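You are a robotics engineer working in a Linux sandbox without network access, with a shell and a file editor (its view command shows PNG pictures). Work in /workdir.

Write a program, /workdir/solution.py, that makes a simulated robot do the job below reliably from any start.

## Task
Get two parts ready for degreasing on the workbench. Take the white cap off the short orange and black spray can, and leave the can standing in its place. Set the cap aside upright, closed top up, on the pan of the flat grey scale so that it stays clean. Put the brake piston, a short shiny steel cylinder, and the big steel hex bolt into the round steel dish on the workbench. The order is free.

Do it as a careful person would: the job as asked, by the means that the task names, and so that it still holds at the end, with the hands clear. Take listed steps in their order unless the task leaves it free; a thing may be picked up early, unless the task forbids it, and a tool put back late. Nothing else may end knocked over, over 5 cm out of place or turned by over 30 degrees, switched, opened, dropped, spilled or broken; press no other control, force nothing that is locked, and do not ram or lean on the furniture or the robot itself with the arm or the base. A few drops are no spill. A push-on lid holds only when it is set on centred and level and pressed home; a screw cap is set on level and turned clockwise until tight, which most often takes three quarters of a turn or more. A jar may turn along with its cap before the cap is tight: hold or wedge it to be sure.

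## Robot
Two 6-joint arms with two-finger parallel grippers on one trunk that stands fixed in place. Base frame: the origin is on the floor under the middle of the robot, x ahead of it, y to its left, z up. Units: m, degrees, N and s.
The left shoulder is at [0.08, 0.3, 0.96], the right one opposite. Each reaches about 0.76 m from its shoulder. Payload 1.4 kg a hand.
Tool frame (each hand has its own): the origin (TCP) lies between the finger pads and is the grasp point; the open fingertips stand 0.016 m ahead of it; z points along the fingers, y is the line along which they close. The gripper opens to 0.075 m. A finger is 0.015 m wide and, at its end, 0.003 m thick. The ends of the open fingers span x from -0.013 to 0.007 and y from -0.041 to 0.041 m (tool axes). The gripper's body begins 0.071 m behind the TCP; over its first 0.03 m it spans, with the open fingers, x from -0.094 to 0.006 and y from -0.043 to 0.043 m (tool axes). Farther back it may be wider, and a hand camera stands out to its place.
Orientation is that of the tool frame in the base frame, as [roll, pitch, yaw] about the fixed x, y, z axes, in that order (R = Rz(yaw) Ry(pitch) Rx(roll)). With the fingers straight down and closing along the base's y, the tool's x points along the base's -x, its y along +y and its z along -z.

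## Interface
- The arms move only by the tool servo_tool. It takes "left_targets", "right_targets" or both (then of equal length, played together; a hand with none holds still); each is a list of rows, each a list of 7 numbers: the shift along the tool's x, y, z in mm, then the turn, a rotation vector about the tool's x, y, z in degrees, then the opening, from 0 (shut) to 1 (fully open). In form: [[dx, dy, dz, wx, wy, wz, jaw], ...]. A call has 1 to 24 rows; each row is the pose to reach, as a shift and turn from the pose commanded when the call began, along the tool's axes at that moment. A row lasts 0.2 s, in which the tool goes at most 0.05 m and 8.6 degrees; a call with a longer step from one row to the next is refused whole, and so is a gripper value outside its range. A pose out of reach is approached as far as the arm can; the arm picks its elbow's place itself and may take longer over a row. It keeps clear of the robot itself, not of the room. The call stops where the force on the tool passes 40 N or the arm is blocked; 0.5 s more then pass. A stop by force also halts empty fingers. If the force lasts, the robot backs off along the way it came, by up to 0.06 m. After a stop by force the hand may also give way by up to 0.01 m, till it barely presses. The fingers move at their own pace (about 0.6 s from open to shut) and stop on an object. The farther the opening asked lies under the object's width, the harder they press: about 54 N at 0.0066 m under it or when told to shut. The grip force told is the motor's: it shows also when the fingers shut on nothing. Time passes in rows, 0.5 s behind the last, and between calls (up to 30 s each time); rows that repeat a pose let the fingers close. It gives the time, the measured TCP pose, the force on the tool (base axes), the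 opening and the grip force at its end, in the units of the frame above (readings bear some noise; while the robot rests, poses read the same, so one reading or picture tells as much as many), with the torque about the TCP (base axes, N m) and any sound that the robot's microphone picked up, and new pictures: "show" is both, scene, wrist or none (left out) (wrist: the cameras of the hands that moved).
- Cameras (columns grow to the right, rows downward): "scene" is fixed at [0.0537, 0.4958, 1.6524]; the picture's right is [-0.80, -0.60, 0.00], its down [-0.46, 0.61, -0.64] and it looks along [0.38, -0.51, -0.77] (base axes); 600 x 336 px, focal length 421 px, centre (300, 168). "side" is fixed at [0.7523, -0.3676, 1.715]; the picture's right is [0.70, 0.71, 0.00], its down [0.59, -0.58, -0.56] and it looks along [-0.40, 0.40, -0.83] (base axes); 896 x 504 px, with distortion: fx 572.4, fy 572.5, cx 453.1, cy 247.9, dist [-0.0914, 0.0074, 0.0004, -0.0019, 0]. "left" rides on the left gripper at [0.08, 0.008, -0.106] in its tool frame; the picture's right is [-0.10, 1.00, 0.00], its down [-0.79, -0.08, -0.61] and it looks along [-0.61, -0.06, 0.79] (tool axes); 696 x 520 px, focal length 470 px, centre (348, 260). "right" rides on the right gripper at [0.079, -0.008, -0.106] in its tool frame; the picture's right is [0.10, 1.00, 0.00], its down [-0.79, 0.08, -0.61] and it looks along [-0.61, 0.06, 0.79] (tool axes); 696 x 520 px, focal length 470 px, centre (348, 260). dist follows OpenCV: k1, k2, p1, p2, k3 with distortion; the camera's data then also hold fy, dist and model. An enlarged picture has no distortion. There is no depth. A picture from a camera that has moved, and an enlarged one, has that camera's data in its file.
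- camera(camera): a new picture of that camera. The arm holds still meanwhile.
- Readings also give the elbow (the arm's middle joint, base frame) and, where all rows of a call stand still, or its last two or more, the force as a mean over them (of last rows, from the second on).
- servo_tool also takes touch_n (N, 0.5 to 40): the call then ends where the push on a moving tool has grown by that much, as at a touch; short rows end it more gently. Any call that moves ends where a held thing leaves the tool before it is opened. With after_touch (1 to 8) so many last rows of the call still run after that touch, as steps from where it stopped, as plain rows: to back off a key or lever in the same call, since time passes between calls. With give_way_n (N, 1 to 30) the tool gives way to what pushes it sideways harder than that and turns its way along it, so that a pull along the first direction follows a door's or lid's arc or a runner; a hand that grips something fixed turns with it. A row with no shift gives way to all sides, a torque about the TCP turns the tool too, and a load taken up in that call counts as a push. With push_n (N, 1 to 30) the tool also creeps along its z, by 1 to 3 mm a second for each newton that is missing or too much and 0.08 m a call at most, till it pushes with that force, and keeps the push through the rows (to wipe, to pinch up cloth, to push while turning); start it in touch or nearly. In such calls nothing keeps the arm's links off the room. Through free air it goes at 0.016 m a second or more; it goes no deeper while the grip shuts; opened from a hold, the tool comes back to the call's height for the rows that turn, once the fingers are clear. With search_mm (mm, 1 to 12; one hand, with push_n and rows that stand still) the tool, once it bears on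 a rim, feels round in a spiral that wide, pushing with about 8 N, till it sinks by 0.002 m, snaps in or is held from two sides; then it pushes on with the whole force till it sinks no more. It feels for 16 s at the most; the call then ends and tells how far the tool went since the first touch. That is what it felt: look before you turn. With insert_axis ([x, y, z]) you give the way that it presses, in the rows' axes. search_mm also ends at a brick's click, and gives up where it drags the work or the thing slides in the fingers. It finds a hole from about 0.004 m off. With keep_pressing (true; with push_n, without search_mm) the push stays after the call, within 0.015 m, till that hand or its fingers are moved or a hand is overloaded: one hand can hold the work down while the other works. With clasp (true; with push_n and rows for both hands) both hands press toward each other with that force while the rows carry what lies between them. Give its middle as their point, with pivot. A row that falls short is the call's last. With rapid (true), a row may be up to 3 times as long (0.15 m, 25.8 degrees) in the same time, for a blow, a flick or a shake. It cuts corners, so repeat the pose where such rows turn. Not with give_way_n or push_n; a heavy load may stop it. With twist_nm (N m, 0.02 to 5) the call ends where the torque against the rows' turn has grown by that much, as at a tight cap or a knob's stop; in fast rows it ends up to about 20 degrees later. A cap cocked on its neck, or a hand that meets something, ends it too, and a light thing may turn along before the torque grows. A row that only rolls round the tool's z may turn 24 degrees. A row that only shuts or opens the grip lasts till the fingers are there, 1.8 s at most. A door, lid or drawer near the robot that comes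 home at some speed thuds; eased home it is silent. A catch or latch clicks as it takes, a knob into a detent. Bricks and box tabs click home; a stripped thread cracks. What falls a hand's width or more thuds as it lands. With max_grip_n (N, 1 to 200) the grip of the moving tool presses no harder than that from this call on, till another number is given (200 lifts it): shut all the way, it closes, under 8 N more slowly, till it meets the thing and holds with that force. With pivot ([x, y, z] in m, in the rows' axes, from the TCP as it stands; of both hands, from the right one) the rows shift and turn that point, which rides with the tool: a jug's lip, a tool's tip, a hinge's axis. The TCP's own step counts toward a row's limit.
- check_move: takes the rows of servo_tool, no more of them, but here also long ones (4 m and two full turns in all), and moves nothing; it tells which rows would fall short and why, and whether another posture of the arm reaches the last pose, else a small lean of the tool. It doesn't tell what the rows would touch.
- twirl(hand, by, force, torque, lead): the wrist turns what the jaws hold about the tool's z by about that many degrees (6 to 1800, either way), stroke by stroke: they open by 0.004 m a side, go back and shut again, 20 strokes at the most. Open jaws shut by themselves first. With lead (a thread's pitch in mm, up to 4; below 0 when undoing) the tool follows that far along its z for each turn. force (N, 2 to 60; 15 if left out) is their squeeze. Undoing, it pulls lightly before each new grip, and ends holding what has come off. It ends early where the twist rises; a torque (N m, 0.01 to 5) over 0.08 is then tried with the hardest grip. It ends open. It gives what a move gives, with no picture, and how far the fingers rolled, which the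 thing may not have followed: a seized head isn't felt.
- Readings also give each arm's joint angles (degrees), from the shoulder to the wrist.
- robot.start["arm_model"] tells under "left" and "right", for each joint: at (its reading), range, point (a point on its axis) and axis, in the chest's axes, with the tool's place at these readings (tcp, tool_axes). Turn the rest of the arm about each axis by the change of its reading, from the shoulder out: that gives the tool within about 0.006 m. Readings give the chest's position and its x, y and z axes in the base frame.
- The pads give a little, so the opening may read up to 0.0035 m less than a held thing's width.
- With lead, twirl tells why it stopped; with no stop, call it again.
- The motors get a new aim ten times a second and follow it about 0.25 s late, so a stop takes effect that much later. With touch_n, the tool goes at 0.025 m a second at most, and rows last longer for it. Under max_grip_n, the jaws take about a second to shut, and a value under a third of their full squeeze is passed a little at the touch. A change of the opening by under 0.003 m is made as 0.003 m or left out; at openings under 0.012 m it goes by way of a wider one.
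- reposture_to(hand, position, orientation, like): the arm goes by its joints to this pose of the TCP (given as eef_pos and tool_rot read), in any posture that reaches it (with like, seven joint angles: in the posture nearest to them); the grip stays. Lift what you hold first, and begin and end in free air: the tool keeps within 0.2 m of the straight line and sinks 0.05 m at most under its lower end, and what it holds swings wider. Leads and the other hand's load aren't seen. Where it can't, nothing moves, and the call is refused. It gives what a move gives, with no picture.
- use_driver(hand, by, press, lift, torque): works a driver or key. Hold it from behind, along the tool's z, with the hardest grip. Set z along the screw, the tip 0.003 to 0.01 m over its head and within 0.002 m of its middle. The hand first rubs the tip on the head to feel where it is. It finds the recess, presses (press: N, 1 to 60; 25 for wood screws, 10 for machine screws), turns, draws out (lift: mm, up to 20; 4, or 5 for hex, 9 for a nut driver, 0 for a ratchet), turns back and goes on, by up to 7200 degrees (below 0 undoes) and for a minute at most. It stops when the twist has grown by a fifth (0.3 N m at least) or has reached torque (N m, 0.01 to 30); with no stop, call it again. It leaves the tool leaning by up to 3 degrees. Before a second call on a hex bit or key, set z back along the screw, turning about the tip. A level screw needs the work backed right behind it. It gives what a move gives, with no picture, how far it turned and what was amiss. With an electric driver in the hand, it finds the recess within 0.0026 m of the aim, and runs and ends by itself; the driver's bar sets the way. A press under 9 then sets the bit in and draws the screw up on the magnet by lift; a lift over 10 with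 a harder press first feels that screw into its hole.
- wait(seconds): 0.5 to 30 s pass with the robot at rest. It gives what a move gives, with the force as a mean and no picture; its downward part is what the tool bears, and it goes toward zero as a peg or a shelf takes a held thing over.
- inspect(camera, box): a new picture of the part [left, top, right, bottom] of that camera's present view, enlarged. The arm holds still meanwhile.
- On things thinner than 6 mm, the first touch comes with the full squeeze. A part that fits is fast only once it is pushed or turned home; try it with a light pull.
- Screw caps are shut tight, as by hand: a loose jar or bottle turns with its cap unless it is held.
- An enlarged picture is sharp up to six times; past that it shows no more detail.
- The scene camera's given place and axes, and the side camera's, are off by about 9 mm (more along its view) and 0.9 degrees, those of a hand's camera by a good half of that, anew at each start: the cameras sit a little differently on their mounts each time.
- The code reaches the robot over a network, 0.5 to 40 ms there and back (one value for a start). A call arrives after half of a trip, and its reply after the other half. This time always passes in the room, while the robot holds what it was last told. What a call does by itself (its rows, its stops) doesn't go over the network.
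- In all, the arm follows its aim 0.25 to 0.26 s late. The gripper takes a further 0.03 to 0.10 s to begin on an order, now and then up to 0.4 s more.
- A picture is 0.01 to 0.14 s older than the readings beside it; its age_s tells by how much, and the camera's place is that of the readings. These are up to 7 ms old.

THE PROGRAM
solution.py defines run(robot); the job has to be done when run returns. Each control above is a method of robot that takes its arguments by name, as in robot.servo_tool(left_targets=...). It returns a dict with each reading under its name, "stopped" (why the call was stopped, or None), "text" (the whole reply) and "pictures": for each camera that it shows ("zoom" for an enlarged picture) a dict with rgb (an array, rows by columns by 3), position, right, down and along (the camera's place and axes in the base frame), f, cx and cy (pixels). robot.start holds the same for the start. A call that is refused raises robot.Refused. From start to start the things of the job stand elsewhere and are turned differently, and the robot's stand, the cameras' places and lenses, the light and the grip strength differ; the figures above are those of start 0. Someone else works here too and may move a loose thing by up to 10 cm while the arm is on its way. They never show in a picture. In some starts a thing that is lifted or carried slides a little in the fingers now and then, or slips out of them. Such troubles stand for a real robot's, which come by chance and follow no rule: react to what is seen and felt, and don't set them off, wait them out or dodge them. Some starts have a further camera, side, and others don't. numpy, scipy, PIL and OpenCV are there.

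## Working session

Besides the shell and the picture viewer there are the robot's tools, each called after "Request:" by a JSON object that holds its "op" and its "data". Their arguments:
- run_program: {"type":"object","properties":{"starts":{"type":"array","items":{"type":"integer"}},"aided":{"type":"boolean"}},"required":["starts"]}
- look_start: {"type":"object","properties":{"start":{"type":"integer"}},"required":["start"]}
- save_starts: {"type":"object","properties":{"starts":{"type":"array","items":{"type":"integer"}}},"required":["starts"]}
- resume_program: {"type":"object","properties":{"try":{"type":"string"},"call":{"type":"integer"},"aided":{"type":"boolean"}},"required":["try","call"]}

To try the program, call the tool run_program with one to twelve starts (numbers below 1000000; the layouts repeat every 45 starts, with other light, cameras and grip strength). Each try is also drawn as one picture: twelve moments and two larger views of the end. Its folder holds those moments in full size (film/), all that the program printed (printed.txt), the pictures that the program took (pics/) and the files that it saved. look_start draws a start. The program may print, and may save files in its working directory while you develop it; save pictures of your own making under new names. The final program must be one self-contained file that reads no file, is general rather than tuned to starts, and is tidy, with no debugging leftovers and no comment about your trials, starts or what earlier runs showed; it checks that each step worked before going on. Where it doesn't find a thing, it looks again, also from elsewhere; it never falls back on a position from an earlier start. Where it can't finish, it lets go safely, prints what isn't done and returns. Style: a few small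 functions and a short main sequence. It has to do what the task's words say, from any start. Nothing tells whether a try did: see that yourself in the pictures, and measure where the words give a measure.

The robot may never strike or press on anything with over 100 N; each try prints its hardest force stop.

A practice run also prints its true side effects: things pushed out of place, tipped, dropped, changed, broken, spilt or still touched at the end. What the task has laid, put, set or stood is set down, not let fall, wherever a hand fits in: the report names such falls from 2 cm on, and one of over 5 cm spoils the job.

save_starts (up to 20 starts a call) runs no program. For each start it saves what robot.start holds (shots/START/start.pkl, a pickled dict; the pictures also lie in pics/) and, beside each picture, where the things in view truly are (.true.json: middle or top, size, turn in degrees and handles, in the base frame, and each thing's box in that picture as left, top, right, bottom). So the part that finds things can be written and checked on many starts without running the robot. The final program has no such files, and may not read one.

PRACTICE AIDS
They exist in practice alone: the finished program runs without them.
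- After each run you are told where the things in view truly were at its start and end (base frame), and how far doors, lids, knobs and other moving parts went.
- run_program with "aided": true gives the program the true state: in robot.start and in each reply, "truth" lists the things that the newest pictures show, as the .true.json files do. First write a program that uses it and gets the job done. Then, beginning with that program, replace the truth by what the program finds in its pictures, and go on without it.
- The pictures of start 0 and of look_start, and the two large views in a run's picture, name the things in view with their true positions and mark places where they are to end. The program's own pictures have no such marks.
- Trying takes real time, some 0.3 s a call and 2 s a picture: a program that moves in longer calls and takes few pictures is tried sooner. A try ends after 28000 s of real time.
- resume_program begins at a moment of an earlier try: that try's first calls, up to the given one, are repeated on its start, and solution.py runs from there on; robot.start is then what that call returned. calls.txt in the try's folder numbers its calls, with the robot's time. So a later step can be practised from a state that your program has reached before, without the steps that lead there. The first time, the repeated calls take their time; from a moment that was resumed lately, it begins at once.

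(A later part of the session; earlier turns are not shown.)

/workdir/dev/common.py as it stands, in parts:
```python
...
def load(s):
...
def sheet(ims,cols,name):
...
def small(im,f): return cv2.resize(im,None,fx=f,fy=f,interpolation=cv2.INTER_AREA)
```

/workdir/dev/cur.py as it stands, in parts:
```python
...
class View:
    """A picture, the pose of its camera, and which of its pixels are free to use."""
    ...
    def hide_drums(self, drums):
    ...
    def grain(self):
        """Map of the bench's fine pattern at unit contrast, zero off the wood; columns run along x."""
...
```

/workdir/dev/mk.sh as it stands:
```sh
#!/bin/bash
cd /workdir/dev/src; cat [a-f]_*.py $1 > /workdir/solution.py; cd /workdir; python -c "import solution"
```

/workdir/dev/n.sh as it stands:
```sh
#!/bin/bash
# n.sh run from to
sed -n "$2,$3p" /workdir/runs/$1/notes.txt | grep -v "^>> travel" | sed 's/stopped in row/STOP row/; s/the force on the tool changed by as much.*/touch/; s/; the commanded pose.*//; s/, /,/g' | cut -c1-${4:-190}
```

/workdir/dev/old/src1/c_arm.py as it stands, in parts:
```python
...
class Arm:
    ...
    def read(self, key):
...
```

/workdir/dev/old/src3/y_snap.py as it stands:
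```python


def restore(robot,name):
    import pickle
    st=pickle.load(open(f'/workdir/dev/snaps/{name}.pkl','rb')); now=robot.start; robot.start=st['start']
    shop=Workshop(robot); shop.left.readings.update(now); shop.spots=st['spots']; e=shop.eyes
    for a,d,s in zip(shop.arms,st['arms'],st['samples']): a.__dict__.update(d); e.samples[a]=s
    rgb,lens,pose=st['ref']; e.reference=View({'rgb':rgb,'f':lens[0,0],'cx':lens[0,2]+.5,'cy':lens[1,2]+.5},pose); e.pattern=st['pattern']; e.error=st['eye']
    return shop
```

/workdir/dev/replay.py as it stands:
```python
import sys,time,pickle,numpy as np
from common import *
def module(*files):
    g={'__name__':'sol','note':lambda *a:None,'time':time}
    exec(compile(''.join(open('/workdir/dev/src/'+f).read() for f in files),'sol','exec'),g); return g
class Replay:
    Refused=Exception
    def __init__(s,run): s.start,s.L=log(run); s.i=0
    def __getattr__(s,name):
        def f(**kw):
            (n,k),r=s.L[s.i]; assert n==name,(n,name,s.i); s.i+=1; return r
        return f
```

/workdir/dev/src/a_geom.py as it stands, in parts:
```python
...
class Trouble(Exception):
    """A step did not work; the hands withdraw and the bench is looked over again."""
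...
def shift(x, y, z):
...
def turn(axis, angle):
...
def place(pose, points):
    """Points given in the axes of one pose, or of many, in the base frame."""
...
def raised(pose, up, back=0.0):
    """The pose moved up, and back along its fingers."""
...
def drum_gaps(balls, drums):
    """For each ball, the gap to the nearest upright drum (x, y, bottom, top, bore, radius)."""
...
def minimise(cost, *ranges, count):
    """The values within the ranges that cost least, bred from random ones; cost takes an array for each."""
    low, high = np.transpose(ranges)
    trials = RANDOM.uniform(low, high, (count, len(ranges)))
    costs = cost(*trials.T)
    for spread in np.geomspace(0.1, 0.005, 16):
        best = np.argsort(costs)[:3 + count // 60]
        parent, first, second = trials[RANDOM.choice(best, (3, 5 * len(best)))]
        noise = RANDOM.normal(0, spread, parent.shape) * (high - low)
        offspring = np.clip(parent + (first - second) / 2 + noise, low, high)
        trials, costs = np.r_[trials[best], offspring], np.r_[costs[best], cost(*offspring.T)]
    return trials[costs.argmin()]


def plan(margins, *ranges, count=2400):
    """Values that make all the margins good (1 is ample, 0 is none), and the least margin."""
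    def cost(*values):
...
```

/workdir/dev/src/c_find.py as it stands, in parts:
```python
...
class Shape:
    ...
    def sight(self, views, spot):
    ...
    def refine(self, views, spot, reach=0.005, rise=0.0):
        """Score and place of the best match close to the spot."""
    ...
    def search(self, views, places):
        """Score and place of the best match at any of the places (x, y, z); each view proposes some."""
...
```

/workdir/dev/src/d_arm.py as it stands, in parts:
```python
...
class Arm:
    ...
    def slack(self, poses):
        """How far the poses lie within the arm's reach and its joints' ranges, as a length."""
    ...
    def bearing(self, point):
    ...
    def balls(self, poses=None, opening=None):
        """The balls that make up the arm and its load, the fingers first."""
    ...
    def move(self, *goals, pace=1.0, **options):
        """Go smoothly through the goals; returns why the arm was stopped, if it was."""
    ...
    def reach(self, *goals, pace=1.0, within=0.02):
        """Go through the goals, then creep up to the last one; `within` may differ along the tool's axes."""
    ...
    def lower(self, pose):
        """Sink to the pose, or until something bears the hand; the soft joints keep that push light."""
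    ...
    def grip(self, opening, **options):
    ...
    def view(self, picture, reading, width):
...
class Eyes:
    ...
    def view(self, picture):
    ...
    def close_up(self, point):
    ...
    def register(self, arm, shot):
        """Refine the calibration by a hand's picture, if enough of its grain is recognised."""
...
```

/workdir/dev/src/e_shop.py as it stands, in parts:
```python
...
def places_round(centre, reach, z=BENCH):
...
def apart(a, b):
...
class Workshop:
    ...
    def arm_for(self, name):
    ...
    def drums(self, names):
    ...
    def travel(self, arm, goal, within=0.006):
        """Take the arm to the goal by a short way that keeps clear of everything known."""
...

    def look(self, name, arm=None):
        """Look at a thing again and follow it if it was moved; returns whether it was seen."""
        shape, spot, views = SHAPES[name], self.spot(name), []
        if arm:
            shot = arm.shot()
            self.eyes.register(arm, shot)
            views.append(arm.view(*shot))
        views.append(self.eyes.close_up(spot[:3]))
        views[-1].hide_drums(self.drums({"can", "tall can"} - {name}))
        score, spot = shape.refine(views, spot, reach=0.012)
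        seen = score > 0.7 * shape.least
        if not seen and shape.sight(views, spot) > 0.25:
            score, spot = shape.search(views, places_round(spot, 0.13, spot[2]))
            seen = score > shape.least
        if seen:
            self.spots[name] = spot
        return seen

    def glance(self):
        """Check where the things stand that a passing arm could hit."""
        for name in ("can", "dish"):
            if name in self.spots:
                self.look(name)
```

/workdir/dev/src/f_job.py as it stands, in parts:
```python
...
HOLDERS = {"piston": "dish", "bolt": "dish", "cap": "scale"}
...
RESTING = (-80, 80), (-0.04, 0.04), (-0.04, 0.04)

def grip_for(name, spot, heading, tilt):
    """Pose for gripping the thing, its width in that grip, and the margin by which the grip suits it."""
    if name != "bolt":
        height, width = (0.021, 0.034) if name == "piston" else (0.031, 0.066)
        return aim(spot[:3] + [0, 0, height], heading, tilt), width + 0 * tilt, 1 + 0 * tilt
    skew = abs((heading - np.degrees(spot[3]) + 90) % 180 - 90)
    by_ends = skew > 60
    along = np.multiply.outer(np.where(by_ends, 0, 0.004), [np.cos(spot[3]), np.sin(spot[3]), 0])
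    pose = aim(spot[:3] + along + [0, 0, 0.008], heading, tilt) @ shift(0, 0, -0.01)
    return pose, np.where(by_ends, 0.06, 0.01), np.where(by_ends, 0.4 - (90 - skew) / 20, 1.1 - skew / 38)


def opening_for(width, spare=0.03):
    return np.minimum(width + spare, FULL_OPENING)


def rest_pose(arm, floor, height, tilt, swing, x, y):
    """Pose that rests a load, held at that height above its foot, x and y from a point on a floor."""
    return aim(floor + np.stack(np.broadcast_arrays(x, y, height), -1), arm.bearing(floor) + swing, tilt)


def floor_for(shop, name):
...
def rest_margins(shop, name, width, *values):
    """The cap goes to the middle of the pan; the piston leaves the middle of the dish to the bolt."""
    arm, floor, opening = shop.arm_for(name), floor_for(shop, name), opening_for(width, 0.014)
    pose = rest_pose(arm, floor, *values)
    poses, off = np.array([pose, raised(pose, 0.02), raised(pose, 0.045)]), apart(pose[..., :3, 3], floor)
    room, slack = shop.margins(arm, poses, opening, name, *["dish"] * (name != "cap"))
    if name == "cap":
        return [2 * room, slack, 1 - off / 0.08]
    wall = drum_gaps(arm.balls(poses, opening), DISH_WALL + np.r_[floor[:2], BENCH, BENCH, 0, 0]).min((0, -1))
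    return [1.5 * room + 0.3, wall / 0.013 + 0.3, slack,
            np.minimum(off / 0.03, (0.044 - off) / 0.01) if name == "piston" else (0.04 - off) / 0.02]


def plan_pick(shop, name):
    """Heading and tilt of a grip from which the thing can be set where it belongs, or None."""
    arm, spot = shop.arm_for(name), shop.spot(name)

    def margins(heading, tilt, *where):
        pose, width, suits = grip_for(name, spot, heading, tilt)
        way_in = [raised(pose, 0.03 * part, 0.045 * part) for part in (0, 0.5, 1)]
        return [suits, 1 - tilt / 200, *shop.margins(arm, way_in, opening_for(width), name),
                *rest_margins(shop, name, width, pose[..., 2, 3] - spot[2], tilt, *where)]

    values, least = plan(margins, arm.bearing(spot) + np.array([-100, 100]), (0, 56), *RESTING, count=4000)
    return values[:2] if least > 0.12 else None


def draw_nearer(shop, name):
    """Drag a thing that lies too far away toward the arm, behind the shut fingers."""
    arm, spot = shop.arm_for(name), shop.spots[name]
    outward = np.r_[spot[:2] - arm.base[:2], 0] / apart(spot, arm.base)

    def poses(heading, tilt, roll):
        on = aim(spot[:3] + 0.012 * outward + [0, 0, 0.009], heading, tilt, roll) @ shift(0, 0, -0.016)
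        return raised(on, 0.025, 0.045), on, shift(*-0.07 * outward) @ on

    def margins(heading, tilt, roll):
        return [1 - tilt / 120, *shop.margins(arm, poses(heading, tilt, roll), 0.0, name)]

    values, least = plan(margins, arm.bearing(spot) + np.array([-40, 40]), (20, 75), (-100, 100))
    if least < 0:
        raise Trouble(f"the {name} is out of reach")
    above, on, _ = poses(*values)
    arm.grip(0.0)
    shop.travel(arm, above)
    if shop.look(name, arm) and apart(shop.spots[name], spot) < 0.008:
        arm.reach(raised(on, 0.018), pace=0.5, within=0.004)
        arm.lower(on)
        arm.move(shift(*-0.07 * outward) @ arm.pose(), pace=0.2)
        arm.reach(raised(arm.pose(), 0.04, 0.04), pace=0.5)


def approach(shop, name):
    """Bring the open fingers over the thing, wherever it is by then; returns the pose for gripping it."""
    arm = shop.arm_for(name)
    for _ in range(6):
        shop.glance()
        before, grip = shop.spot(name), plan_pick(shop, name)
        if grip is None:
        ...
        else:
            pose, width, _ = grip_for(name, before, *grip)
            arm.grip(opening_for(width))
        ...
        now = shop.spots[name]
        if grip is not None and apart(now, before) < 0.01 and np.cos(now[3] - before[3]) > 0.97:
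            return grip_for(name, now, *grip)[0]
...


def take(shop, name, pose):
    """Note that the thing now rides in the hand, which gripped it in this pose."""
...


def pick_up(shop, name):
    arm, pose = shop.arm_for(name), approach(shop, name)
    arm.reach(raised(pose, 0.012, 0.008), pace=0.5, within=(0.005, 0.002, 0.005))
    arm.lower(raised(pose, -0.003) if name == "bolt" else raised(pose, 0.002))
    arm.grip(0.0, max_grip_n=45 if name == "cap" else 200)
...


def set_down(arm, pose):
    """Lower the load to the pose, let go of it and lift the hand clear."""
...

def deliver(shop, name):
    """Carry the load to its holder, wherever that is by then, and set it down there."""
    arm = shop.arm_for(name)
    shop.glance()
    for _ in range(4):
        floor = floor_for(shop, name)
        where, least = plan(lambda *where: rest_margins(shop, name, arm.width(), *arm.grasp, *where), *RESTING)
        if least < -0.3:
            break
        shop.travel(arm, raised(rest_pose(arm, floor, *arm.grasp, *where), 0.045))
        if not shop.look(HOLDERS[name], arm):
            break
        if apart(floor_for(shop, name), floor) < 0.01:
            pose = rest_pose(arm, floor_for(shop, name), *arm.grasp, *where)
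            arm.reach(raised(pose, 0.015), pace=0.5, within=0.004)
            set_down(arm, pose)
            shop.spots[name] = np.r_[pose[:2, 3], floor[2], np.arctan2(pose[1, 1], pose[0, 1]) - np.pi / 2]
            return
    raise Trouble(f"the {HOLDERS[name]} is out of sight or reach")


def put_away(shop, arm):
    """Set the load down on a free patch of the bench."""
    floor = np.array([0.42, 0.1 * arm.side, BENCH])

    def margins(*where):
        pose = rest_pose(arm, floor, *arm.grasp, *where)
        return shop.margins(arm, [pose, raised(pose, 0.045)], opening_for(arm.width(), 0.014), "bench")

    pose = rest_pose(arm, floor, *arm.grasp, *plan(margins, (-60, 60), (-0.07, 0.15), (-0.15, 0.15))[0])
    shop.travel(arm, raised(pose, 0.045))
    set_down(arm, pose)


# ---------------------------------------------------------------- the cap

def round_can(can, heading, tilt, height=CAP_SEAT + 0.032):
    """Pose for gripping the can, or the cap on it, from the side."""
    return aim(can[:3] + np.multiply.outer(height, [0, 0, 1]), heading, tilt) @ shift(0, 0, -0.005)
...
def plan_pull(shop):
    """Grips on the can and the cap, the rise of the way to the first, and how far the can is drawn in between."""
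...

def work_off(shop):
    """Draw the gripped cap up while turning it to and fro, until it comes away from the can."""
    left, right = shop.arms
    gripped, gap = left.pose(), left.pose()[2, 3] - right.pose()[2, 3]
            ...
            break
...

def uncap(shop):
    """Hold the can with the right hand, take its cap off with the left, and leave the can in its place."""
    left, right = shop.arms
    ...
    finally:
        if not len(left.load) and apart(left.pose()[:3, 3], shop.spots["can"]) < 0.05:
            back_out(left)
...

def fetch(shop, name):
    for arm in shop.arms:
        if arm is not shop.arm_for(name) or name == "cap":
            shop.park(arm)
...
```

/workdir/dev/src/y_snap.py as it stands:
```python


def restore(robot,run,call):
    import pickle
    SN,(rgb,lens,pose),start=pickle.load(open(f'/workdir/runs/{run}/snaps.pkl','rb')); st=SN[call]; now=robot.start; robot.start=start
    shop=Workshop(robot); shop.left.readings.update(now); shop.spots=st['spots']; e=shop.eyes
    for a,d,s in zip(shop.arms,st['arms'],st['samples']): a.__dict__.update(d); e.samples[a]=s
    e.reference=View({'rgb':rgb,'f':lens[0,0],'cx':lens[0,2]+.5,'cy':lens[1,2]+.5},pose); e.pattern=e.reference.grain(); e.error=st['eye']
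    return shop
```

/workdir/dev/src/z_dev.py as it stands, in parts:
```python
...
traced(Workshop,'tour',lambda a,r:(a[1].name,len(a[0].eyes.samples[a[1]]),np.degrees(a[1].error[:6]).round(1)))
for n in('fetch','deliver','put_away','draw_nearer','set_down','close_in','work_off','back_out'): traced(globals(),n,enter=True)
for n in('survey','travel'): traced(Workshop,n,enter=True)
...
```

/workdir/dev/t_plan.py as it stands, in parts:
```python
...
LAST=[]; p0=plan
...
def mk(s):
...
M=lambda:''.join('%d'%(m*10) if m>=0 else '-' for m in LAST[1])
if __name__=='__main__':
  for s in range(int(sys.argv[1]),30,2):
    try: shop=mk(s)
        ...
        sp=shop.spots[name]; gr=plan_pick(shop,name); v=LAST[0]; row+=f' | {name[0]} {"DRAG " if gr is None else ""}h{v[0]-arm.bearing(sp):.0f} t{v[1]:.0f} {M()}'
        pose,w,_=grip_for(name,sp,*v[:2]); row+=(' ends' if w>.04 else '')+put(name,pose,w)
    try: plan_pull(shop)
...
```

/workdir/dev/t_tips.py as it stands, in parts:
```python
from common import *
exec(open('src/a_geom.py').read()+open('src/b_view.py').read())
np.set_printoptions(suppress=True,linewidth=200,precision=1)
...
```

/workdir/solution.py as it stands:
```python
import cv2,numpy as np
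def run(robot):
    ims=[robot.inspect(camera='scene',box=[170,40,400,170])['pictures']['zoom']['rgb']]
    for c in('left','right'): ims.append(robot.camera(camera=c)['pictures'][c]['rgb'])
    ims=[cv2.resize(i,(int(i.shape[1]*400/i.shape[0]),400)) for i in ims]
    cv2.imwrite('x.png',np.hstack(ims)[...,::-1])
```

View /workdir/runs/027_start17/x.png

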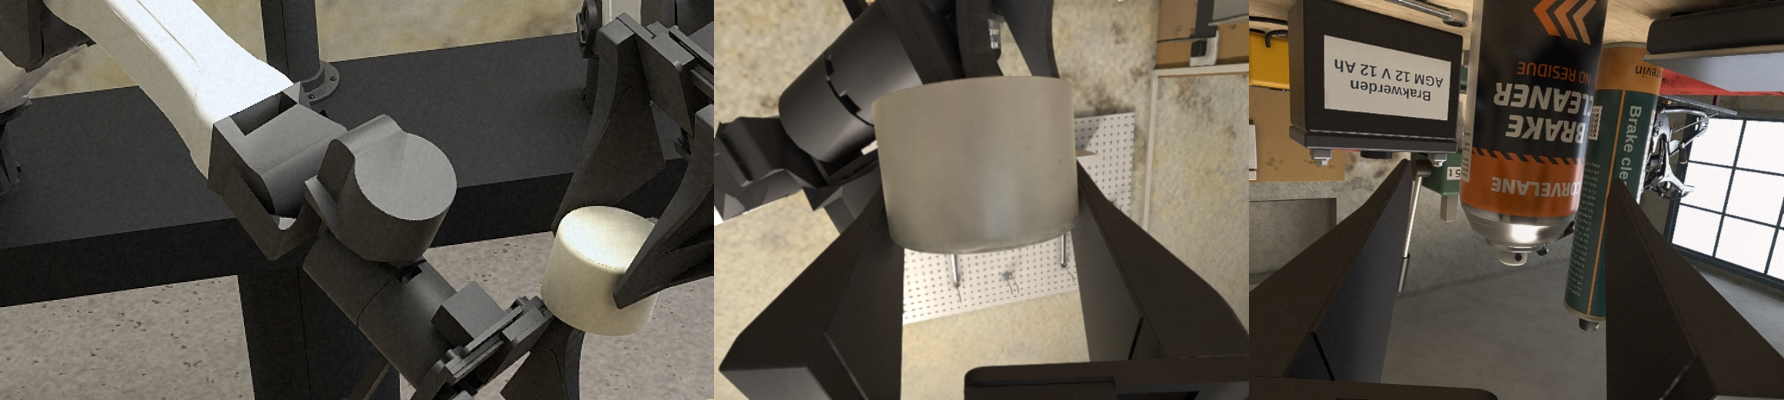

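```bash
cd /workdir/dev; cat > t_mem.py <<'E'
from t_plan import *
import resource
shop=mk(12); del shop.spots['piston'],shop.spots['bolt']; t=time.process_time(); plan_pull(shop); print(resource.getrusage(0).ru_maxrss/1e3,'MB',time.process_time()-t)
E
python t_mem.py; python - <<'E'
p='src/a_geom.py'; s=open(p).read()
s=s.replace("    costs = cost(*trials.T)\n","    costs = np.concatenate([cost(*some.T) for some in np.array_split(trials, 1 + count // 100)])\n")
open(p,'w').write(s)
E
python t_mem.py
cat > t_wood.py <<'E'
from t_plan import *
ims=[]
for s in (17,23,20,11,29,10):
    SN,(rgb,lens,pose),start=pickle.load(open(f'/workdir/runs/026_start{s}/snaps.pkl','rb'))
    v=View({'rgb':rgb,'f':lens[0,0],'cx':lens[0,2]+.5,'cy':lens[1,2]+.5},pose); p=v.grain()
    d=cv2.distanceTransform(np.pad(np.uint8(p!=0)[1:-1,1:-1],1),cv2.DIST_L2,3)
    ims.append(small(np.uint8(np.dstack([np.clip(d*3,0,255),(p!=0)*90,(d>50)*255])),.4))
sheet(ims,6,'a.png')
E
python t_wood.py; grep -B3 -A1 "TROUBLE" ../runs/026_start{28,29}/notes.txt | grep TRUE | cut -c1-120;  n=$(grep -n "TROUBLE" ../runs/026_start20/notes.txt | head -1 | cut -d: -f1); ./n.sh 026_start20 $((n-5)) $n 200; grep "plan_pick\|draw_nearer\|TROUBLE" ../runs/026_start10/notes.txt | cut -c1-200
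```

```text
1419.196 MB 10.13566642
220.7 MB 8.149999769
../runs/026_start28/notes.txt-      TRUE bolt [0.634, -0.085, 0.858] yaw 33.0 tilt 0
../runs/026_start29/notes.txt-      TRUE piston [0.437, 0.185, 0.891] yaw -17.0 tilt 3
../runs/026_start29/notes.txt-      TRUE piston [0.469, 0.196, 0.865] yaw -22.0 tilt 0
../runs/026_start29/notes.txt-      TRUE piston [0.46, 0.197, 0.865] yaw -38.0 tilt 0
   #41 74.8 r 13 r [-101.2,230.0,155.2,-27.1,-7.1,-52.3,0.9]  -> (0.4107 -0.1321 0.9421) F (1.0 0.3 0.9) w 0.064  
      TRUE piston [0.469,-0.144,0.865] yaw 37.0 tilt 0
      TRUE piston [0.472,-0.145,0.865] yaw 37.0 tilt 0
refine (piston (0.0501 [0.4368,-0.1357,0.85,0.0]) moved [7.5,-11.1,0.0,0.0] sight 1.719) [43 0.2s]
search (piston 2 (0.4177 [0.4727,-0.1522,0.85,0.0])) [43 0.1s]
!! TROUBLE in fetch the piston is no longer in sight
plan (plan_pick [24.9338, 48.411, 36.4701, 0.0213, 0.0213] [1.0, 0.76, 0.97, 0.94, 2.8, 1.09, 2.48, 1.0]) [39 3.7s]
plan (plan_pick [0.5742, 55.2946, -56.8729, 0.0126, -0.0128] [0.2, 0.72, -0.27, -0.25, 0.95, 1.0, 1.61, 1.1]) [60 4.7s]
>> draw_nearer  bolt
plan (draw_nearer [2.6069, 64.6405, -85.4009] [0.46, 0.39, 0.47]) [60 1.2s]
plan (plan_pick [59.701, 51.7713, -29.6609, -0.0073, 0.0071] [0.03, 0.74, 0.2, 0.2, 1.35, 1.22, 2.48, 1.49]) [77 5.1s]
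>> draw_nearer  bolt
plan (draw_nearer [-26.0835, 57.5898, -84.2776] [0.52, -0.28, 0.21]) [77 1.0s]
!! TROUBLE in draw_nearer the bolt is out of reach
plan (plan_pick [58.4944, 51.7869, 19.6143, -0.0083, 0.0183] [0.14, 0.74, 0.2, 0.19, 1.37, 1.1, 2.46, 1.0]) [114 4.5s]
```

View /workdir/dev/a.png

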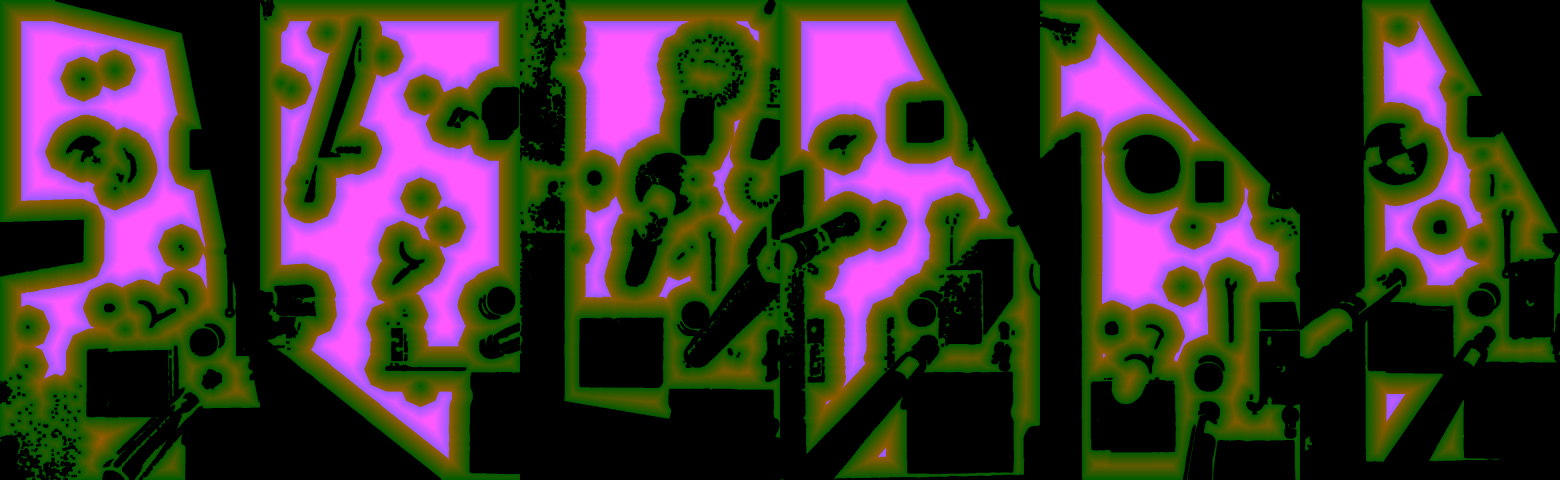

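```bash
cd /workdir/dev; python - <<'E'
def sub(p,a,b,new):
    s=open(p).read(); i=s.index(a); j=s.index(b,i) if b else len(s); open(p,'w').write(s[:i]+new+s[j:])
def rep(p,a,b):
    s=open(p).read(); assert a in s,a; open(p,'w').write(s.replace(a,b))
sub('src/e_shop.py','    def look(',None,'''    def look(self, name, arm=None):
        """Look at a thing again, unless it is hidden, and follow it if it was moved."""
        shape, before, views = SHAPES[name], self.spot(name), []
        if arm:
            shot = arm.shot()
            self.eyes.register(arm, shot)
            views.append(arm.view(*shot))
        views.append(self.eyes.close_up(before[:3]))
        views[-1].hide_drums(self.drums({"can", "tall can"} - {name}))
        if shape.sight(views, before) < 0.3:
            return before
        score, spot = shape.refine(views, before, reach=0.012)
        if score < 0.7 * shape.least:
            score, spot = shape.search(views, places_round(before, 0.13, before[2]))
            if score < shape.least:
                raise Trouble(f"the {name} is no longer in sight")
        self.spots[name] = spot
        return spot

    def glance(self):
        """Check where the things stand that a passing arm could hit."""
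        for name in ("can", "dish", "scale"):
            if name in self.spots:
                self.look(name)
''')
p='src/f_job.py'
sub(p,'def grip_for','def opening_for','''def grip_for(name, spot, heading, tilt):
    """Pose for gripping the thing, its width in that grip, the opening before it, and how well the grip suits.

    A bolt is taken by its shank, which turns into line as the fingers shut, or else by its ends.
    """
    if name != "bolt":
        height, width = (0.021, 0.034) if name == "piston" else (0.031, 0.066)
        return aim(spot[:3] + [0, 0, height], heading, tilt), width + 0 * tilt, opening_for(width) + 0 * tilt, 1 + 0 * tilt
    skew = abs((heading - np.degrees(spot[3]) + 90) % 180 - 90)
    by_ends = skew > 72
    along = np.multiply.outer(np.where(by_ends, 0, 0.004), [np.cos(spot[3]), np.sin(spot[3]), 0])
    pose = aim(spot[:3] + along + [0, 0, 0.008], heading, tilt) @ shift(0, 0, -0.01)
    suits = np.where(by_ends, 0.4 - (90 - skew) / 30, 1.1 - skew / 65)
    return pose, np.where(by_ends, 0.06, 0.01), opening_for(0.01 + skew / 1500), suits


''')
rep(p,'''        pose, width, suits = grip_for(name, spot, heading, tilt)''','''        pose, width, opening, suits = grip_for(name, spot, heading, tilt)''')
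rep(p,'''shop.margins(arm, way_in, opening_for(width), name)''','''shop.margins(arm, way_in, opening, name)''')
rep(p,'''    if shop.look(name, arm) and apart(shop.spots[name], spot) < 0.008:''','''    if apart(shop.look(name, arm), spot) < 0.008:''')
sub(p,'            pose, width, _ = grip_for(name, before','        if grip is not None and apart','''            pose, _, opening, _ = grip_for(name, before, *grip)
            arm.grip(opening)
            shop.travel(arm, raised(pose, 0.03, 0.045))
        now = shop.look(name, arm)
''')
sub(p,'def deliver','# ---------------------------------------------------------------- the cap','''def deliver(shop, name):
    """Carry the load to its holder, wherever that is by then, and set it down there."""
    arm, holder = shop.arm_for(name), HOLDERS[name]
    shop.glance()
    for _ in range(4):
        floor = floor_for(shop, name)
        where, least = plan(lambda *where: rest_margins(shop, name, arm.width(), *arm.grasp, *where), *RESTING)
        if least < -0.3:
            break
        shop.travel(arm, raised(rest_pose(arm, floor, *arm.grasp, *where), 0.045))
        if apart(shop.look(holder, arm), floor) < 0.01:
            floor = floor_for(shop, name)
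            pose = rest_pose(arm, floor, *arm.grasp, *where)
            arm.reach(raised(pose, 0.015), pace=0.5, within=0.004)
            if apart(shop.look(holder), floor) < 0.015:
                set_down(arm, pose)
                shop.spots[name] = np.r_[pose[:2, 3], floor[2], np.arctan2(pose[1, 1], pose[0, 1]) - np.pi / 2]
                return
            arm.reach(raised(pose, 0.045), pace=0.5)
    raise Trouble(f"the {holder} is out of reach")


def put_away(shop, arm):
    """Set the load down on a free patch of the bench, among the things that stand on it."""
    corners = np.array([spot[:2] for name, spot in shop.spots.items() if name not in HOLDERS])
    floor, grasp = np.r_[corners.min(0), BENCH], (arm.grasp[0], min(arm.grasp[1], 54))

    def margins(*where):
        pose = rest_pose(arm, floor, *grasp, *where)
        return shop.margins(arm, [pose, raised(pose, 0.045)], opening_for(arm.width(), 0.014), "bench")

    where, _ = plan(margins, (-90, 90), (0, 0.08), (0, np.ptp(corners[:, 1])))
    pose = rest_pose(arm, floor, *grasp, *where)
    shop.travel(arm, raised(pose, 0.045))
    set_down(arm, pose)


''')
rep(p,'''        work_off(shop)
    finally:''','''        work_off(shop)
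        deliver(shop, "cap")
    finally:''')
rep(p,'''        if not len(left.load) and apart(left.pose()[:3, 3], shop.spots["can"]) < 0.05:''','''        if not len(left.load) and apart(left.pose()[:3, 3], shop.spots["can"]) < 0.05:''')
rep(p,'''"""Hold the can with the right hand, take its cap off with the left, and leave the can in its place."""''','''"""Hold the can with the right hand while the left takes its cap to the scale; leave the can in its place."""''')
rep(p,'''    else:
        pick_up(shop, name)
''','''    else:
        pick_up(shop, name)
        deliver(shop, name)
''')
rep(p,'''                fetch(shop, name)
                deliver(shop, name)
''','''                fetch(shop, name)
''')
rep('t_plan.py','pose,w,_=grip_for','pose,w,_,_=grip_for')
E
grep -n ">> fetch  bolt" -A1 ../runs/026_start29/notes.txt | cut -c1-150; grep -n ">> fetch  bolt" -A1 ../runs/026_start20/notes.txt | head -2| cut -c1-150; (python t_plan.py 0 > p0.txt & python t_plan.py 1 > p1.txt; wait); sort -n p0.txt p1.txt | cut -d'|' -f1,3
```

```text
184:>> fetch  bolt
185-refine (can (0.7388 [0.5288, 0.2338, 0.85, 0.0]) moved [-0.2, 0.0, 0.0, 0.0] sight 0.9479) [135 0.1s]
146:>> fetch  bolt
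147-refine (can (0.7892 [0.5346, 0.0925, 0.85, 0.0]) moved [0.4, 0.5, 0.0, 0.0] sight 1.0) [103 0.1s]
 0 | b h-19 t41 97999999 put -73 9999 
 1 | b h32 t47 97879999 put -73 9998 
 2 | b h9 t49 87548999 put -70 9999 
 3 | b h-3 t33 38449999 ends put 2 9999 
 4 | b h9 t37 78999999 put -57 9999 
 5 | b h1 t12 99999999 put -11 9999 
 6 | b h-43 t46 47989999 put -72 9999 
 7 | b DRAG h-2 t52 371-9999 ends put -0 8599 
 8 | b h0 t42 97999999 put -74 9998 
 9 | b h-4 t27 98999999 put -69 9999 
10 | b DRAG h-14 t55 17-09899 ends put -74 8899 
11 | b h56 t32 38469999 put 66 9999 
12 | b h-15 t41 77789999 put 73 9998 
13 | b h-0 t37 98999999 put 65 9999 
14 | b h-23 t35 98999999 put -43 9999 
15 | b h5 t49 97599999 put 70 9999 
16 | b h5 t48 97699999 put 64 9999 
17 | b DRAG h-2 t52 272-9999 put -38 9999 
18 | b h-29 t36 98999999 put 56 9999 
19 | b h57 t46 67999999 put -72 9999 
20 | b DRAG h-13 t52 17-28999 put 0 6699 
21 | b h-26 t40 98999999 put -74 9999 
22 | b h17 t34 58999999 put 38 9999 
23 | b h-8 t52 27279679 ends put -0 9869 
24 | b h5 t40 98999999 put 77 9999 
25 | b h29 t19 99999999 put 36 9999 
26 | b h-14 t47 77879999 put -69 9999 
27 | b h-4 t33 98999999 put 73 9999 
28 | b h40 t48 47759999 put 73 9998 
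29 | b h-7 t38 88789999 put -34 9999 
```

```bash
cd /workdir/dev; cat > src/x_skew.py <<'E'


def run(robot):
    shop=restore(robot,'026_start29',134); arm=shop.right; out=[]
    def tb(): 
        r=robot.camera(camera='scene'); t=[t for t in r['truth'] if 'bolt' in t['name']]
        return (np.array(t[0]['centre']),t[0]['yaw'],t[0].get('tilt')) if t else None
    home=np.array([.6,-.05,BENCH]); b=arm.bearing(home)
    for want in (45,-45,55,-55,62,-62,70,-70,76,-76):
      try:
        spot=shop.look('bolt'); h=(np.degrees(spot[3])-want-b+90)%180-90
        if abs(h)>50: h=np.clip(h,-50,50)
        pose,w,op,_=grip_for('bolt',spot,b+h,48); arm.grip(op); shop.travel(arm,raised(pose,.03,.045))
        spot=shop.look('bolt',arm); pose=grip_for('bolt',spot,b+h,48)[0]; t0=tb()
        arm.reach(raised(pose, 0.012, 0.008), pace=0.5, within=(0.005, 0.002, 0.005)); arm.lower(raised(pose,-.003))
        w=arm.grip(0.0,max_grip_n=200); take(shop,'bolt',arm.pose()); arm.reach(raised(arm.pose(),.035,.01),pace=.5,within=.012)
        t=tb(); p=arm.pose(); rel=None if t is None else (np.round((turn(2,-np.radians(b+h))[:3,:3]@(t[0]-p[:3,3]))*1000),round((t[1]-b-h+90)%180-90),t[2])
        out.append(f'skew {(np.degrees(spot[3])-b-h+90)%180-90:.0f} true {(t0[1]-b-h+90)%180-90:.0f} h {h:.0f} w {w} after {arm.width()} rel {rel}')
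        nxt={45:-45,-45:55,55:-55,-55:62,62:-62,-62:70,70:-70,-70:76,76:-76,-76:0}[want]
        hh=b+np.sign(nxt)*(abs(nxt)-25)-(90*np.sign(nxt) if w>.04 else 0)
        pose=aim(home+[0,0,arm.grasp[0]],hh,48); shop.travel(arm,raised(pose,.03)); set_down(arm,pose)
        shop.spots['bolt']=np.r_[home,np.radians(hh+90*(w>.04))]; shop.travel(arm,raised(aim(home,b,40),.08,.08))
        shop.spots['bolt']=SHAPES['bolt'].search([shop.eyes.close_up(home),arm.view(*arm.shot())],places_round(home,.05))[1]
      except Trouble as e:
        out.append(str(e)); arm.load=NO_LOAD; arm.grip(.06); shop.travel(arm,raised(aim(home,b,40),.08,.08))
        shop.spots['bolt']=SHAPES['bolt'].search([shop.eyes.close_up(home),arm.view(*arm.shot())],places_round(home,.1))[1]
      open('x.txt','w').write('\n'.join(out)+'\n')
E
./mk.sh "y_snap.py x_skew.py"
```

```text
(no output)
```

Request:
{"op": "resume_program", "data": {"try": "026_start29", "call": 134, "aided": true}}

```text
start 29: the program ran to its end; ended at 446 s after 246 calls; force stops 0; side effects: brake piston was let fall 4 cm into its place; picture: runs/028_start29/film.png
truly, at the start (base frame, m): small capped brake cleaner can middle [0.532, 0.229, 0.931], turned -114.0 degrees; lid middle [0.532, 0.229, 1.003], turned -114.0 degrees; scale pan top [0.52, 0.4, 0.883], turned -90.0 degrees; brake piston middle [0.446, 0.191, 0.865], turned -17.0 degrees; steel parts dish middle [0.539, -0.191, 0.871], turned 1.0 degrees; M10 hex bolt middle [0.618, -0.059, 0.858], turned -147.0 degrees; scale tare key middle [0.42, 0.347, 0.879], slid to -0.0 (shut 0.0, open 0.002); parts scale middle [0.495, 0.4, 0.866], turned -90.0 degrees; sponge middle [0.68, -0.155, 0.866]; brake disc middle [0.72,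 -0.32, 0.852], turned -90.0 degrees; right workbench drawer middle [0.675, -0.439, 0.724], slid to 0.0 (shut 0.0, open 0.685); measuring jug middle [0.68, -0.52, 0.922], turned -90.0 degrees; copper paste tin middle [0.675, 0.31, 0.863], turned -90.0 degrees; brake cleaner can middle [0.67, 0.415, 0.996], turned -90.0 degrees; left workbench drawer middle [0.675, 0.439, 0.724], slid to 0.0 (shut 0.0, open 0.685); wire brush middle [0.775, -0.06, 0.87], turned -90.0 degrees
truly, at the end (base frame, m): small capped brake cleaner can middle [0.532, 0.229, 0.931], turned -114.0 degrees; lid middle [0.532, 0.229, 1.003], turned -114.0 degrees; scale pan top [0.52, 0.4, 0.883], turned -90.0 degrees; brake piston middle [0.46, 0.197, 0.865], turned -38.0 degrees; steel parts dish middle [0.539, -0.191, 0.871], turned 1.0 degrees; M10 hex bolt middle [0.634, -0.035, 0.855], turned -155.0 degrees; sponge middle [0.681, -0.154, 0.866]; wire brush middle [0.775, -0.06, 0.87], turned -90.0 degrees; scale tare key middle [0.42, 0.347, 0.879], slid to -0.0 (shut 0.0, open 0.002); middle workbench drawer middle [0.675, 0.0, 0.724], slid to 0.0 (shut 0.0, open 0.685); spanner middle [0.73, 0.17, 0.854], turned -90.0 degrees; float bowl middle [0.85, -0.128, 0.867], turned -80.0 degrees; front sprocket middle [0.85, -0.02, 0.854], turned -90.0 degrees; brake disc middle [0.72, -0.32, 0.852], turned -90.0 degrees; parts scale middle [0.495, 0.4, 0.866], turned -90.0 degrees; charging plug middle [0.9, 0.085, 0.865], turned -90.0 degrees
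truly, parts that move: scale tare key slides from 0 (shut) to 2 (open) mm: -0 at the start, -0 to -0 on the way, -0 at the end; right workbench drawer slides from 0 (shut) to 685 (open) mm: 0 at the start, 0 to 0 on the way, 0 at the end; left workbench drawer slides from 0 (shut) to 685 (open) mm: 0 at the start, 0 to 0 on the way, 0 at the end; middle workbench drawer slides from 0 (shut) to 685 (open) mm: 0 at the start, 0 to 0 on the way, 0 at the end; bench can spray button slides from 0 (shut) to 3 (open) mm: -0 at the start, -0 to -0 on the way, -0 at the end
```

```bash
cd /workdir/dev; cat ../runs/028*/x.txt
```

```text
skew 37 true 41 h -33 w 0.0085 after 0.0085 rel (array([14., -1., -9.]), -1, 2)
skew -45 true -52 h 31 w 0.0085 after 0.0085 rel (array([ 12.,  -1., -10.]), -1, 1)
skew 46 true 52 h -23 w 0.0085 after 0.0085 rel (array([ 10.,  -3., -10.]), -1, 2)
the right hand was stopped: stopped in row 3 (right hand): the held thing left the tool; the commanded pose is now the measured one
skew 56 true 61 h -34 w 0.0085 after 0.0085 rel (array([24., -2., -9.]), -1, 4)
skew -63 true -67 h 33 w 0.0578 after 0.0484 rel (array([ 30.,  17., -49.]), -32, 112)
the right hand was stopped: stopped in row 1 (right hand): the held thing left the tool; the commanded pose is now the measured one
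skew 44 true 48 h -50 w 0.0079 after 0.0079 rel (array([ 11., -21., -36.]), 2, 107)
skew -67 true -69 h 24 w 0.0589 after 0.0589 rel (array([  8.,   1., -12.]), -69, 119)
skew 83 true 81 h -9 w 0.0592 after 0.0612 rel (array([  7.,  -4., -29.]), 85, 142)
the right hand was stopped: stopped in row 1 (right hand): the held thing left the tool; the commanded pose is now the measured one
skew -70 true -73 h -37 w 0.0085 after 0.0085 rel (array([ 38.,  -2., -13.]), 1, 173)
```

```bash
cd /workdir/dev; cat > ed.py <<'E'
def sub(p,a,b,new):
    p='/workdir/dev/src/'+p; s=open(p).read(); i=s.index(a); j=s.index(b,i) if b else len(s); open(p,'w').write(s[:i]+new+s[j:])
def rep(p,a,b):
    p='/workdir/dev/src/'+p; s=open(p).read(); assert a in s,a; open(p,'w').write(s.replace(a,b))
E
python - <<'E'
from ed import *
p='f_job.py'
rep(p,"0.4 - (90 - skew) / 30, 1.1 - skew / 65)","0.35 - (90 - skew) / 30, 1.05 - skew / 55)")
sub(p,'def plan_pick','def take(','''def pick_margins(shop, name, heading, tilt, moved=np.eye(4)):
    pose, _, opening, suits = grip_for(name, shop.spot(name), heading, tilt)
    way_in = [moved @ raised(pose, 0.03 * part, 0.045 * part) for part in (0, 0.5, 1)]
    return [suits, 1 - tilt / 200, *shop.margins(shop.arm_for(name), way_in, opening, name)]


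def plan_pick(shop, name):
    """Heading and tilt of a grip from which the thing can be set where it belongs, and its least margin."""
    arm, spot = shop.arm_for(name), shop.spot(name)

    def margins(heading, tilt, *where):
        pose, width, *_ = grip_for(name, spot, heading, tilt)
        return pick_margins(shop, name, heading, tilt) + rest_margins(shop, name, width, pose[..., 2, 3] - spot[2], tilt, *where)

    values, least = plan(margins, arm.bearing(spot) + np.array([-100, 100]), (0, 56), *RESTING, count=4000)
    return values[:2], least


def plan_drag(shop, name):
    """Poses of the shut fingers that drag the thing to where it can be gripped, and their least margin."""
    arm, spot = shop.arm_for(name), shop.spot(name)
    behind, ahead = 0.012 if name == "bolt" else SHAPES[name].bulk[0, 4] + 0.008, arm.bearing(spot) + np.array([-80, 80])

    def along(direction, length):
        return shift(length * np.cos(np.radians(direction)), length * np.sin(np.radians(direction)), 0)

    def poses(direction, length, *hand):
        on = along(direction, behind) @ aim(spot[:3] + [0, 0, 0.009], *hand) @ shift(0, 0, -0.016)
        return raised(on, 0.025, 0.045), on, along(direction, -length - 0.005) @ on

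    def margins(direction, length, heading, tilt, roll, *grip):
        return [1 - tilt / 160, *shop.margins(arm, poses(direction, length, heading, tilt, roll), 0.0, name),
                *pick_margins(shop, name, *grip, along(direction, -length))]

    values, least = plan(margins, ahead, (0.03, 0.08), ahead, (20, 75), (-100, 100), ahead, (10, 54), count=6000)
    return poses(*values[:5]), least


def drag(shop, name, above, on, end):
    arm, spot = shop.arm_for(name), shop.spots[name]
    arm.grip(0.0)
    shop.travel(arm, above)
    if apart(shop.look(name, arm), spot) < 0.008:
        arm.reach(raised(on, 0.018), pace=0.5, within=0.004)
        arm.lower(on)
        arm.move(end @ np.linalg.inv(on) @ arm.pose(), pace=0.2)
        arm.reach(raised(arm.pose(), 0.04, 0.04), pace=0.5)
        shop.spots[name] = spot + np.r_[end[:3, 3] - on[:3, 3], 0]
        shop.look(name, arm)


def approach(shop, name):
    """Bring the open fingers over the thing, wherever it is by then; returns the pose for gripping it."""
    arm = shop.arm_for(name)
    for _ in range(6):
        shop.glance()
        before, (grip, least) = shop.spot(name), plan_pick(shop, name)
        if least < 0.15:
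            poses, better = plan_drag(shop, name)
            if better > max(least + 0.1, 0):
                drag(shop, name, *poses)
                continue
        if least < -0.15:
            break
        pose, _, opening, _ = grip_for(name, before, *grip)
        arm.grip(opening)
        shop.travel(arm, raised(pose, 0.03, 0.045))
        now = shop.look(name, arm)
        if apart(now, before) < 0.01 and np.cos(now[3] - before[3]) > 0.97:
            return grip_for(name, now, *grip)[0]
    raise Trouble(f"the {name} cannot be gripped where it lies")


''')
rep('z_dev.py',"'draw_nearer'","'drag'")
s=open('t_plan.py').read()
s=s.replace('''gr=plan_pick(shop,name); v=LAST[0]; row+=f' | {name[0]} {"DRAG " if gr is None else ""}h{v[0]-arm.bearing(sp):.0f} t{v[1]:.0f} {M()}\'''','''gr,l=plan_pick(shop,name); v=LAST[0]; row+=f' | {name[0]} h{v[0]-arm.bearing(sp):.0f} t{v[1]:.0f} {M()}'
        if l<.15: ps,b=plan_drag(shop,name); row+=f' DRAG {np.round(LAST[0]-arm.bearing(sp)*np.array([1,0,1,0,0,1,0]),2)} {M()}\'''')
s=s.replace("for s in range(int(sys.argv[1]),30,2):","for s in (range(int(sys.argv[1]),30,2) if ',' not in sys.argv[1] else eval(sys.argv[1])):")
open('t_plan.py','w').write(s)
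E
(python t_plan.py 7,10,17,20 > p0.txt & python t_plan.py 3,6,11,23,28 > p1.txt; wait); sort -n p0.txt p1.txt | cut -d'|' -f1,3 | tr -s ' '
```

```text
 3 | b h-3 t33 38449999 ends put -4 9999 
 6 | b h-44 t47 37889999 put -72 9999 
 7 | b h-2 t52 371-9999 DRAG [ 8.28 0.08 -5.71 57.62 87.22 -2.02 45.64] 6993799 ends put -52 9999 
10 | b h-14 t55 17-09999 DRAG [-45.39 0.08 7.83 56.48 -82.95 -8.7 48.39] 6993767 ends put -48 7399 
11 | b h58 t32 28559999 put 21 9999 
17 | b h-11 t52 171-9999 DRAG [ 9.57 0.08 13.79 58.55 -87.84 -27.58 47.26] 6875786 put 69 9999 
20 | b h-23 t55 17-28998 DRAG [-43.44 0.05 -5.42 52.25 12.48 15.61 46.83] 63127-4 put -0 4799 
23 | b h-7 t52 17179679 ends put -0 9769 
28 | b h41 t48 37759999 put -60 9999 
```

```bash
cd /workdir/dev; cat > t20.py <<'E'
from t_plan import *
shop=mk(20); del shop.spots['piston']; arm=shop.right; sp=shop.spots['bolt']; b=arm.bearing(sp); print(sp,b)
for h in (-25,-20,-15,-10,-5,0,10,18):
    pose,w,op,su=grip_for('bolt',sp,b+h,53); B=arm.balls(pose,op); row=f'{h} suits {su:.2f} slack {arm.slack(pose):.3f} bench {(B[30:,2]-B[30:,3]-BENCH).min():.3f}'
    for n in('can','dish','scale'): gp=drum_gaps(B,shop.drums({n})); row+=f' {n} {gp.min():.3f}@{gp.argmin()}'
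    print(row)
print(len(B),len(FINGER),len(PALM))
E
python t20.py
```

```text
[0.66 0.04 0.85 2.41] 29.579793968415913
-25 suits 0.20 slack -0.002 bench 0.001 can -0.011@54 dish -0.008@20 scale 0.117@5
-20 suits 0.11 slack 0.004 bench 0.001 can -0.002@54 dish -0.009@20 scale 0.119@5
-15 suits 0.02 slack 0.009 bench 0.001 can 0.007@54 dish -0.009@20 scale 0.122@5
-10 suits -0.07 slack 0.012 bench 0.001 can 0.017@54 dish -0.009@20 scale 0.127@5
-5 suits -0.16 slack 0.014 bench 0.001 can 0.023@5 dish -0.009@20 scale 0.131@5
0 suits -0.25 slack 0.015 bench 0.001 can 0.024@5 dish -0.009@20 scale 0.135@9
10 suits 0.07 slack 0.011 bench 0.001 can 0.033@5 dish -0.036@51 scale 0.142@8
18 suits 0.34 slack 0.005 bench 0.001 can 0.039@11 dish -0.043@51 scale 0.145@8
60 15 21
```

```bash
cd /workdir/dev; python - <<'E'
from ed import *
p='f_job.py'
sub(p,'def grip_for','def rest_pose','''def grip_for(name, spot, heading, tilt, spare):
    """Pose for gripping the thing, its width in that grip, the opening before it, and how well the grip suits.

    `spare` runs from 0 for a tight opening to 1 for an ample one. A bolt is taken by its shank,
    which turns into line as the fingers shut, or else by its ends.
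    """
    if name == "bolt":
        skew = abs((heading - np.degrees(spot[3]) + 90) % 180 - 90)
        by_ends = skew > 72
        along = np.multiply.outer(np.where(by_ends, 0, 0.004), [np.cos(spot[3]), np.sin(spot[3]), 0])
        pose = aim(spot[:3] + along + [0, 0, 0.008], heading, tilt) @ shift(0, 0, -0.01)
        width, more = np.where(by_ends, 0.06, 0.01), 0.026 + spare * (0.004 + skew / 1500)
        suits = np.where(by_ends, 0.35 - (90 - skew) / 30, 1.05 - skew / 55)
    else:
        height, width = (0.021, 0.034) if name == "piston" else (0.031, 0.066)
        pose, more, suits = aim(spot[:3] + [0, 0, height], heading, tilt), 0.014 + 0.016 * spare, np.ones_like(tilt)
    return pose, width * np.ones_like(tilt), opening_for(width, more), suits


def opening_for(width, more=0.014):
    return np.minimum(width + more, FULL_OPENING)


''')
s=open('src/'+p).read().replace("opening_for(width, 0.014)","opening_for(width)").replace("opening_for(arm.width(), 0.014)","opening_for(arm.width())"); open('src/'+p,'w').write(s)
sub(p,'def pick_margins','def plan_drag','''def pick_margins(shop, name, heading, tilt, spare, moved=np.eye(4)):
    pose, _, opening, suits = grip_for(name, shop.spot(name), heading, tilt, spare)
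    way_in = [moved @ raised(pose, 0.03 * part, 0.045 * part) for part in (0, 0.5, 1)]
    return [suits, 1 - tilt / 200, 0.4 + 0.6 * spare, *shop.margins(shop.arm_for(name), way_in, opening, name)]


def plan_pick(shop, name):
    """A grip (heading, tilt, spare) from which the thing can be set where it belongs, and its least margin."""
    arm, spot = shop.arm_for(name), shop.spot(name)

    def margins(heading, tilt, spare, *where):
        pose, width, *_ = grip_for(name, spot, heading, tilt, spare)
        resting = rest_margins(shop, name, width, pose[..., 2, 3] - spot[2], tilt, *where)
        return pick_margins(shop, name, heading, tilt, spare) + resting

    values, least = plan(margins, arm.bearing(spot) + np.array([-100, 100]), (0, 56), (0, 1), *RESTING, count=5000)
    return values[:3], least


''')
rep(p,"ahead, (10, 54), count=6000)","ahead, (10, 54), (0, 1), count=6000)")
s=open('t_plan.py').read().replace("*v[:2])","*v[:3])").replace("[1,0,1,0,0,1,0]","[1,0,1,0,0,1,0,0]").replace("t{v[1]:.0f} {M()}'\n        if l","t{v[1]:.0f} s{v[2]:.1f} {M()}'\n        if l"); open('t_plan.py','w').write(s)
E
(python t_plan.py 7,10,17,20,20,20 > p0.txt & python t_plan.py 3,6,11,23,28,2 > p1.txt; wait); sort -n p0.txt p1.txt | cut -d'|' -f1,3 | tr -s ' '
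```

```text
 2 | b h9 t49 s1.0 779649999 put -52 9999 
 3 | b h-3 t33 s1.0 389449999 ends put 9 9999 
 6 | b h-44 t47 s1.0 379889999 put -72 9999 
 7 | b h-2 t52 s1.0 3791-9999 DRAG [ 7.92 0.08 7.43 56.95 -90.11 -2.07 45.37 0.91] 69937999 ends put 15 8599 
10 | b h-15 t55 s0.8 178--9999 DRAG [-47.97 0.08 13.72 56. -81.24 -7.94 48.11 0.92] 69837966 ends put 74 7799 
11 | b h58 t31 s0.8 188649999 put -63 9999 
17 | b h-11 t52 s1.0 1792-9999 DRAG [ 4.95 0.08 13.78 58.25 -89.98 -25.42 47.33 0.92] 68747976 put 74 9999 
20 | b h-18 t52 s0.0 074108999 DRAG [-20.38 0.08 -9.97 53.83 12.74 -17.42 52.29 0.01] 61207419 put -0 6699 
20 | b h-17 t52 s0.0 074109998 DRAG [-35.94 0.03 -5.24 52.96 12.46 -10.58 46.67 0. ] 622-7412 put 0 6699 
20 | b h-18 t52 s0.0 074109998 DRAG [-16.34 0.08 -7.23 52.99 16.51 -19.95 51.78 0.04] 61217409 put -0 6699 
23 | b h-8 t52 s0.8 178179769 ends put 1 9769 
28 | b h41 t48 s1.0 379759999 put -73 9999 
```

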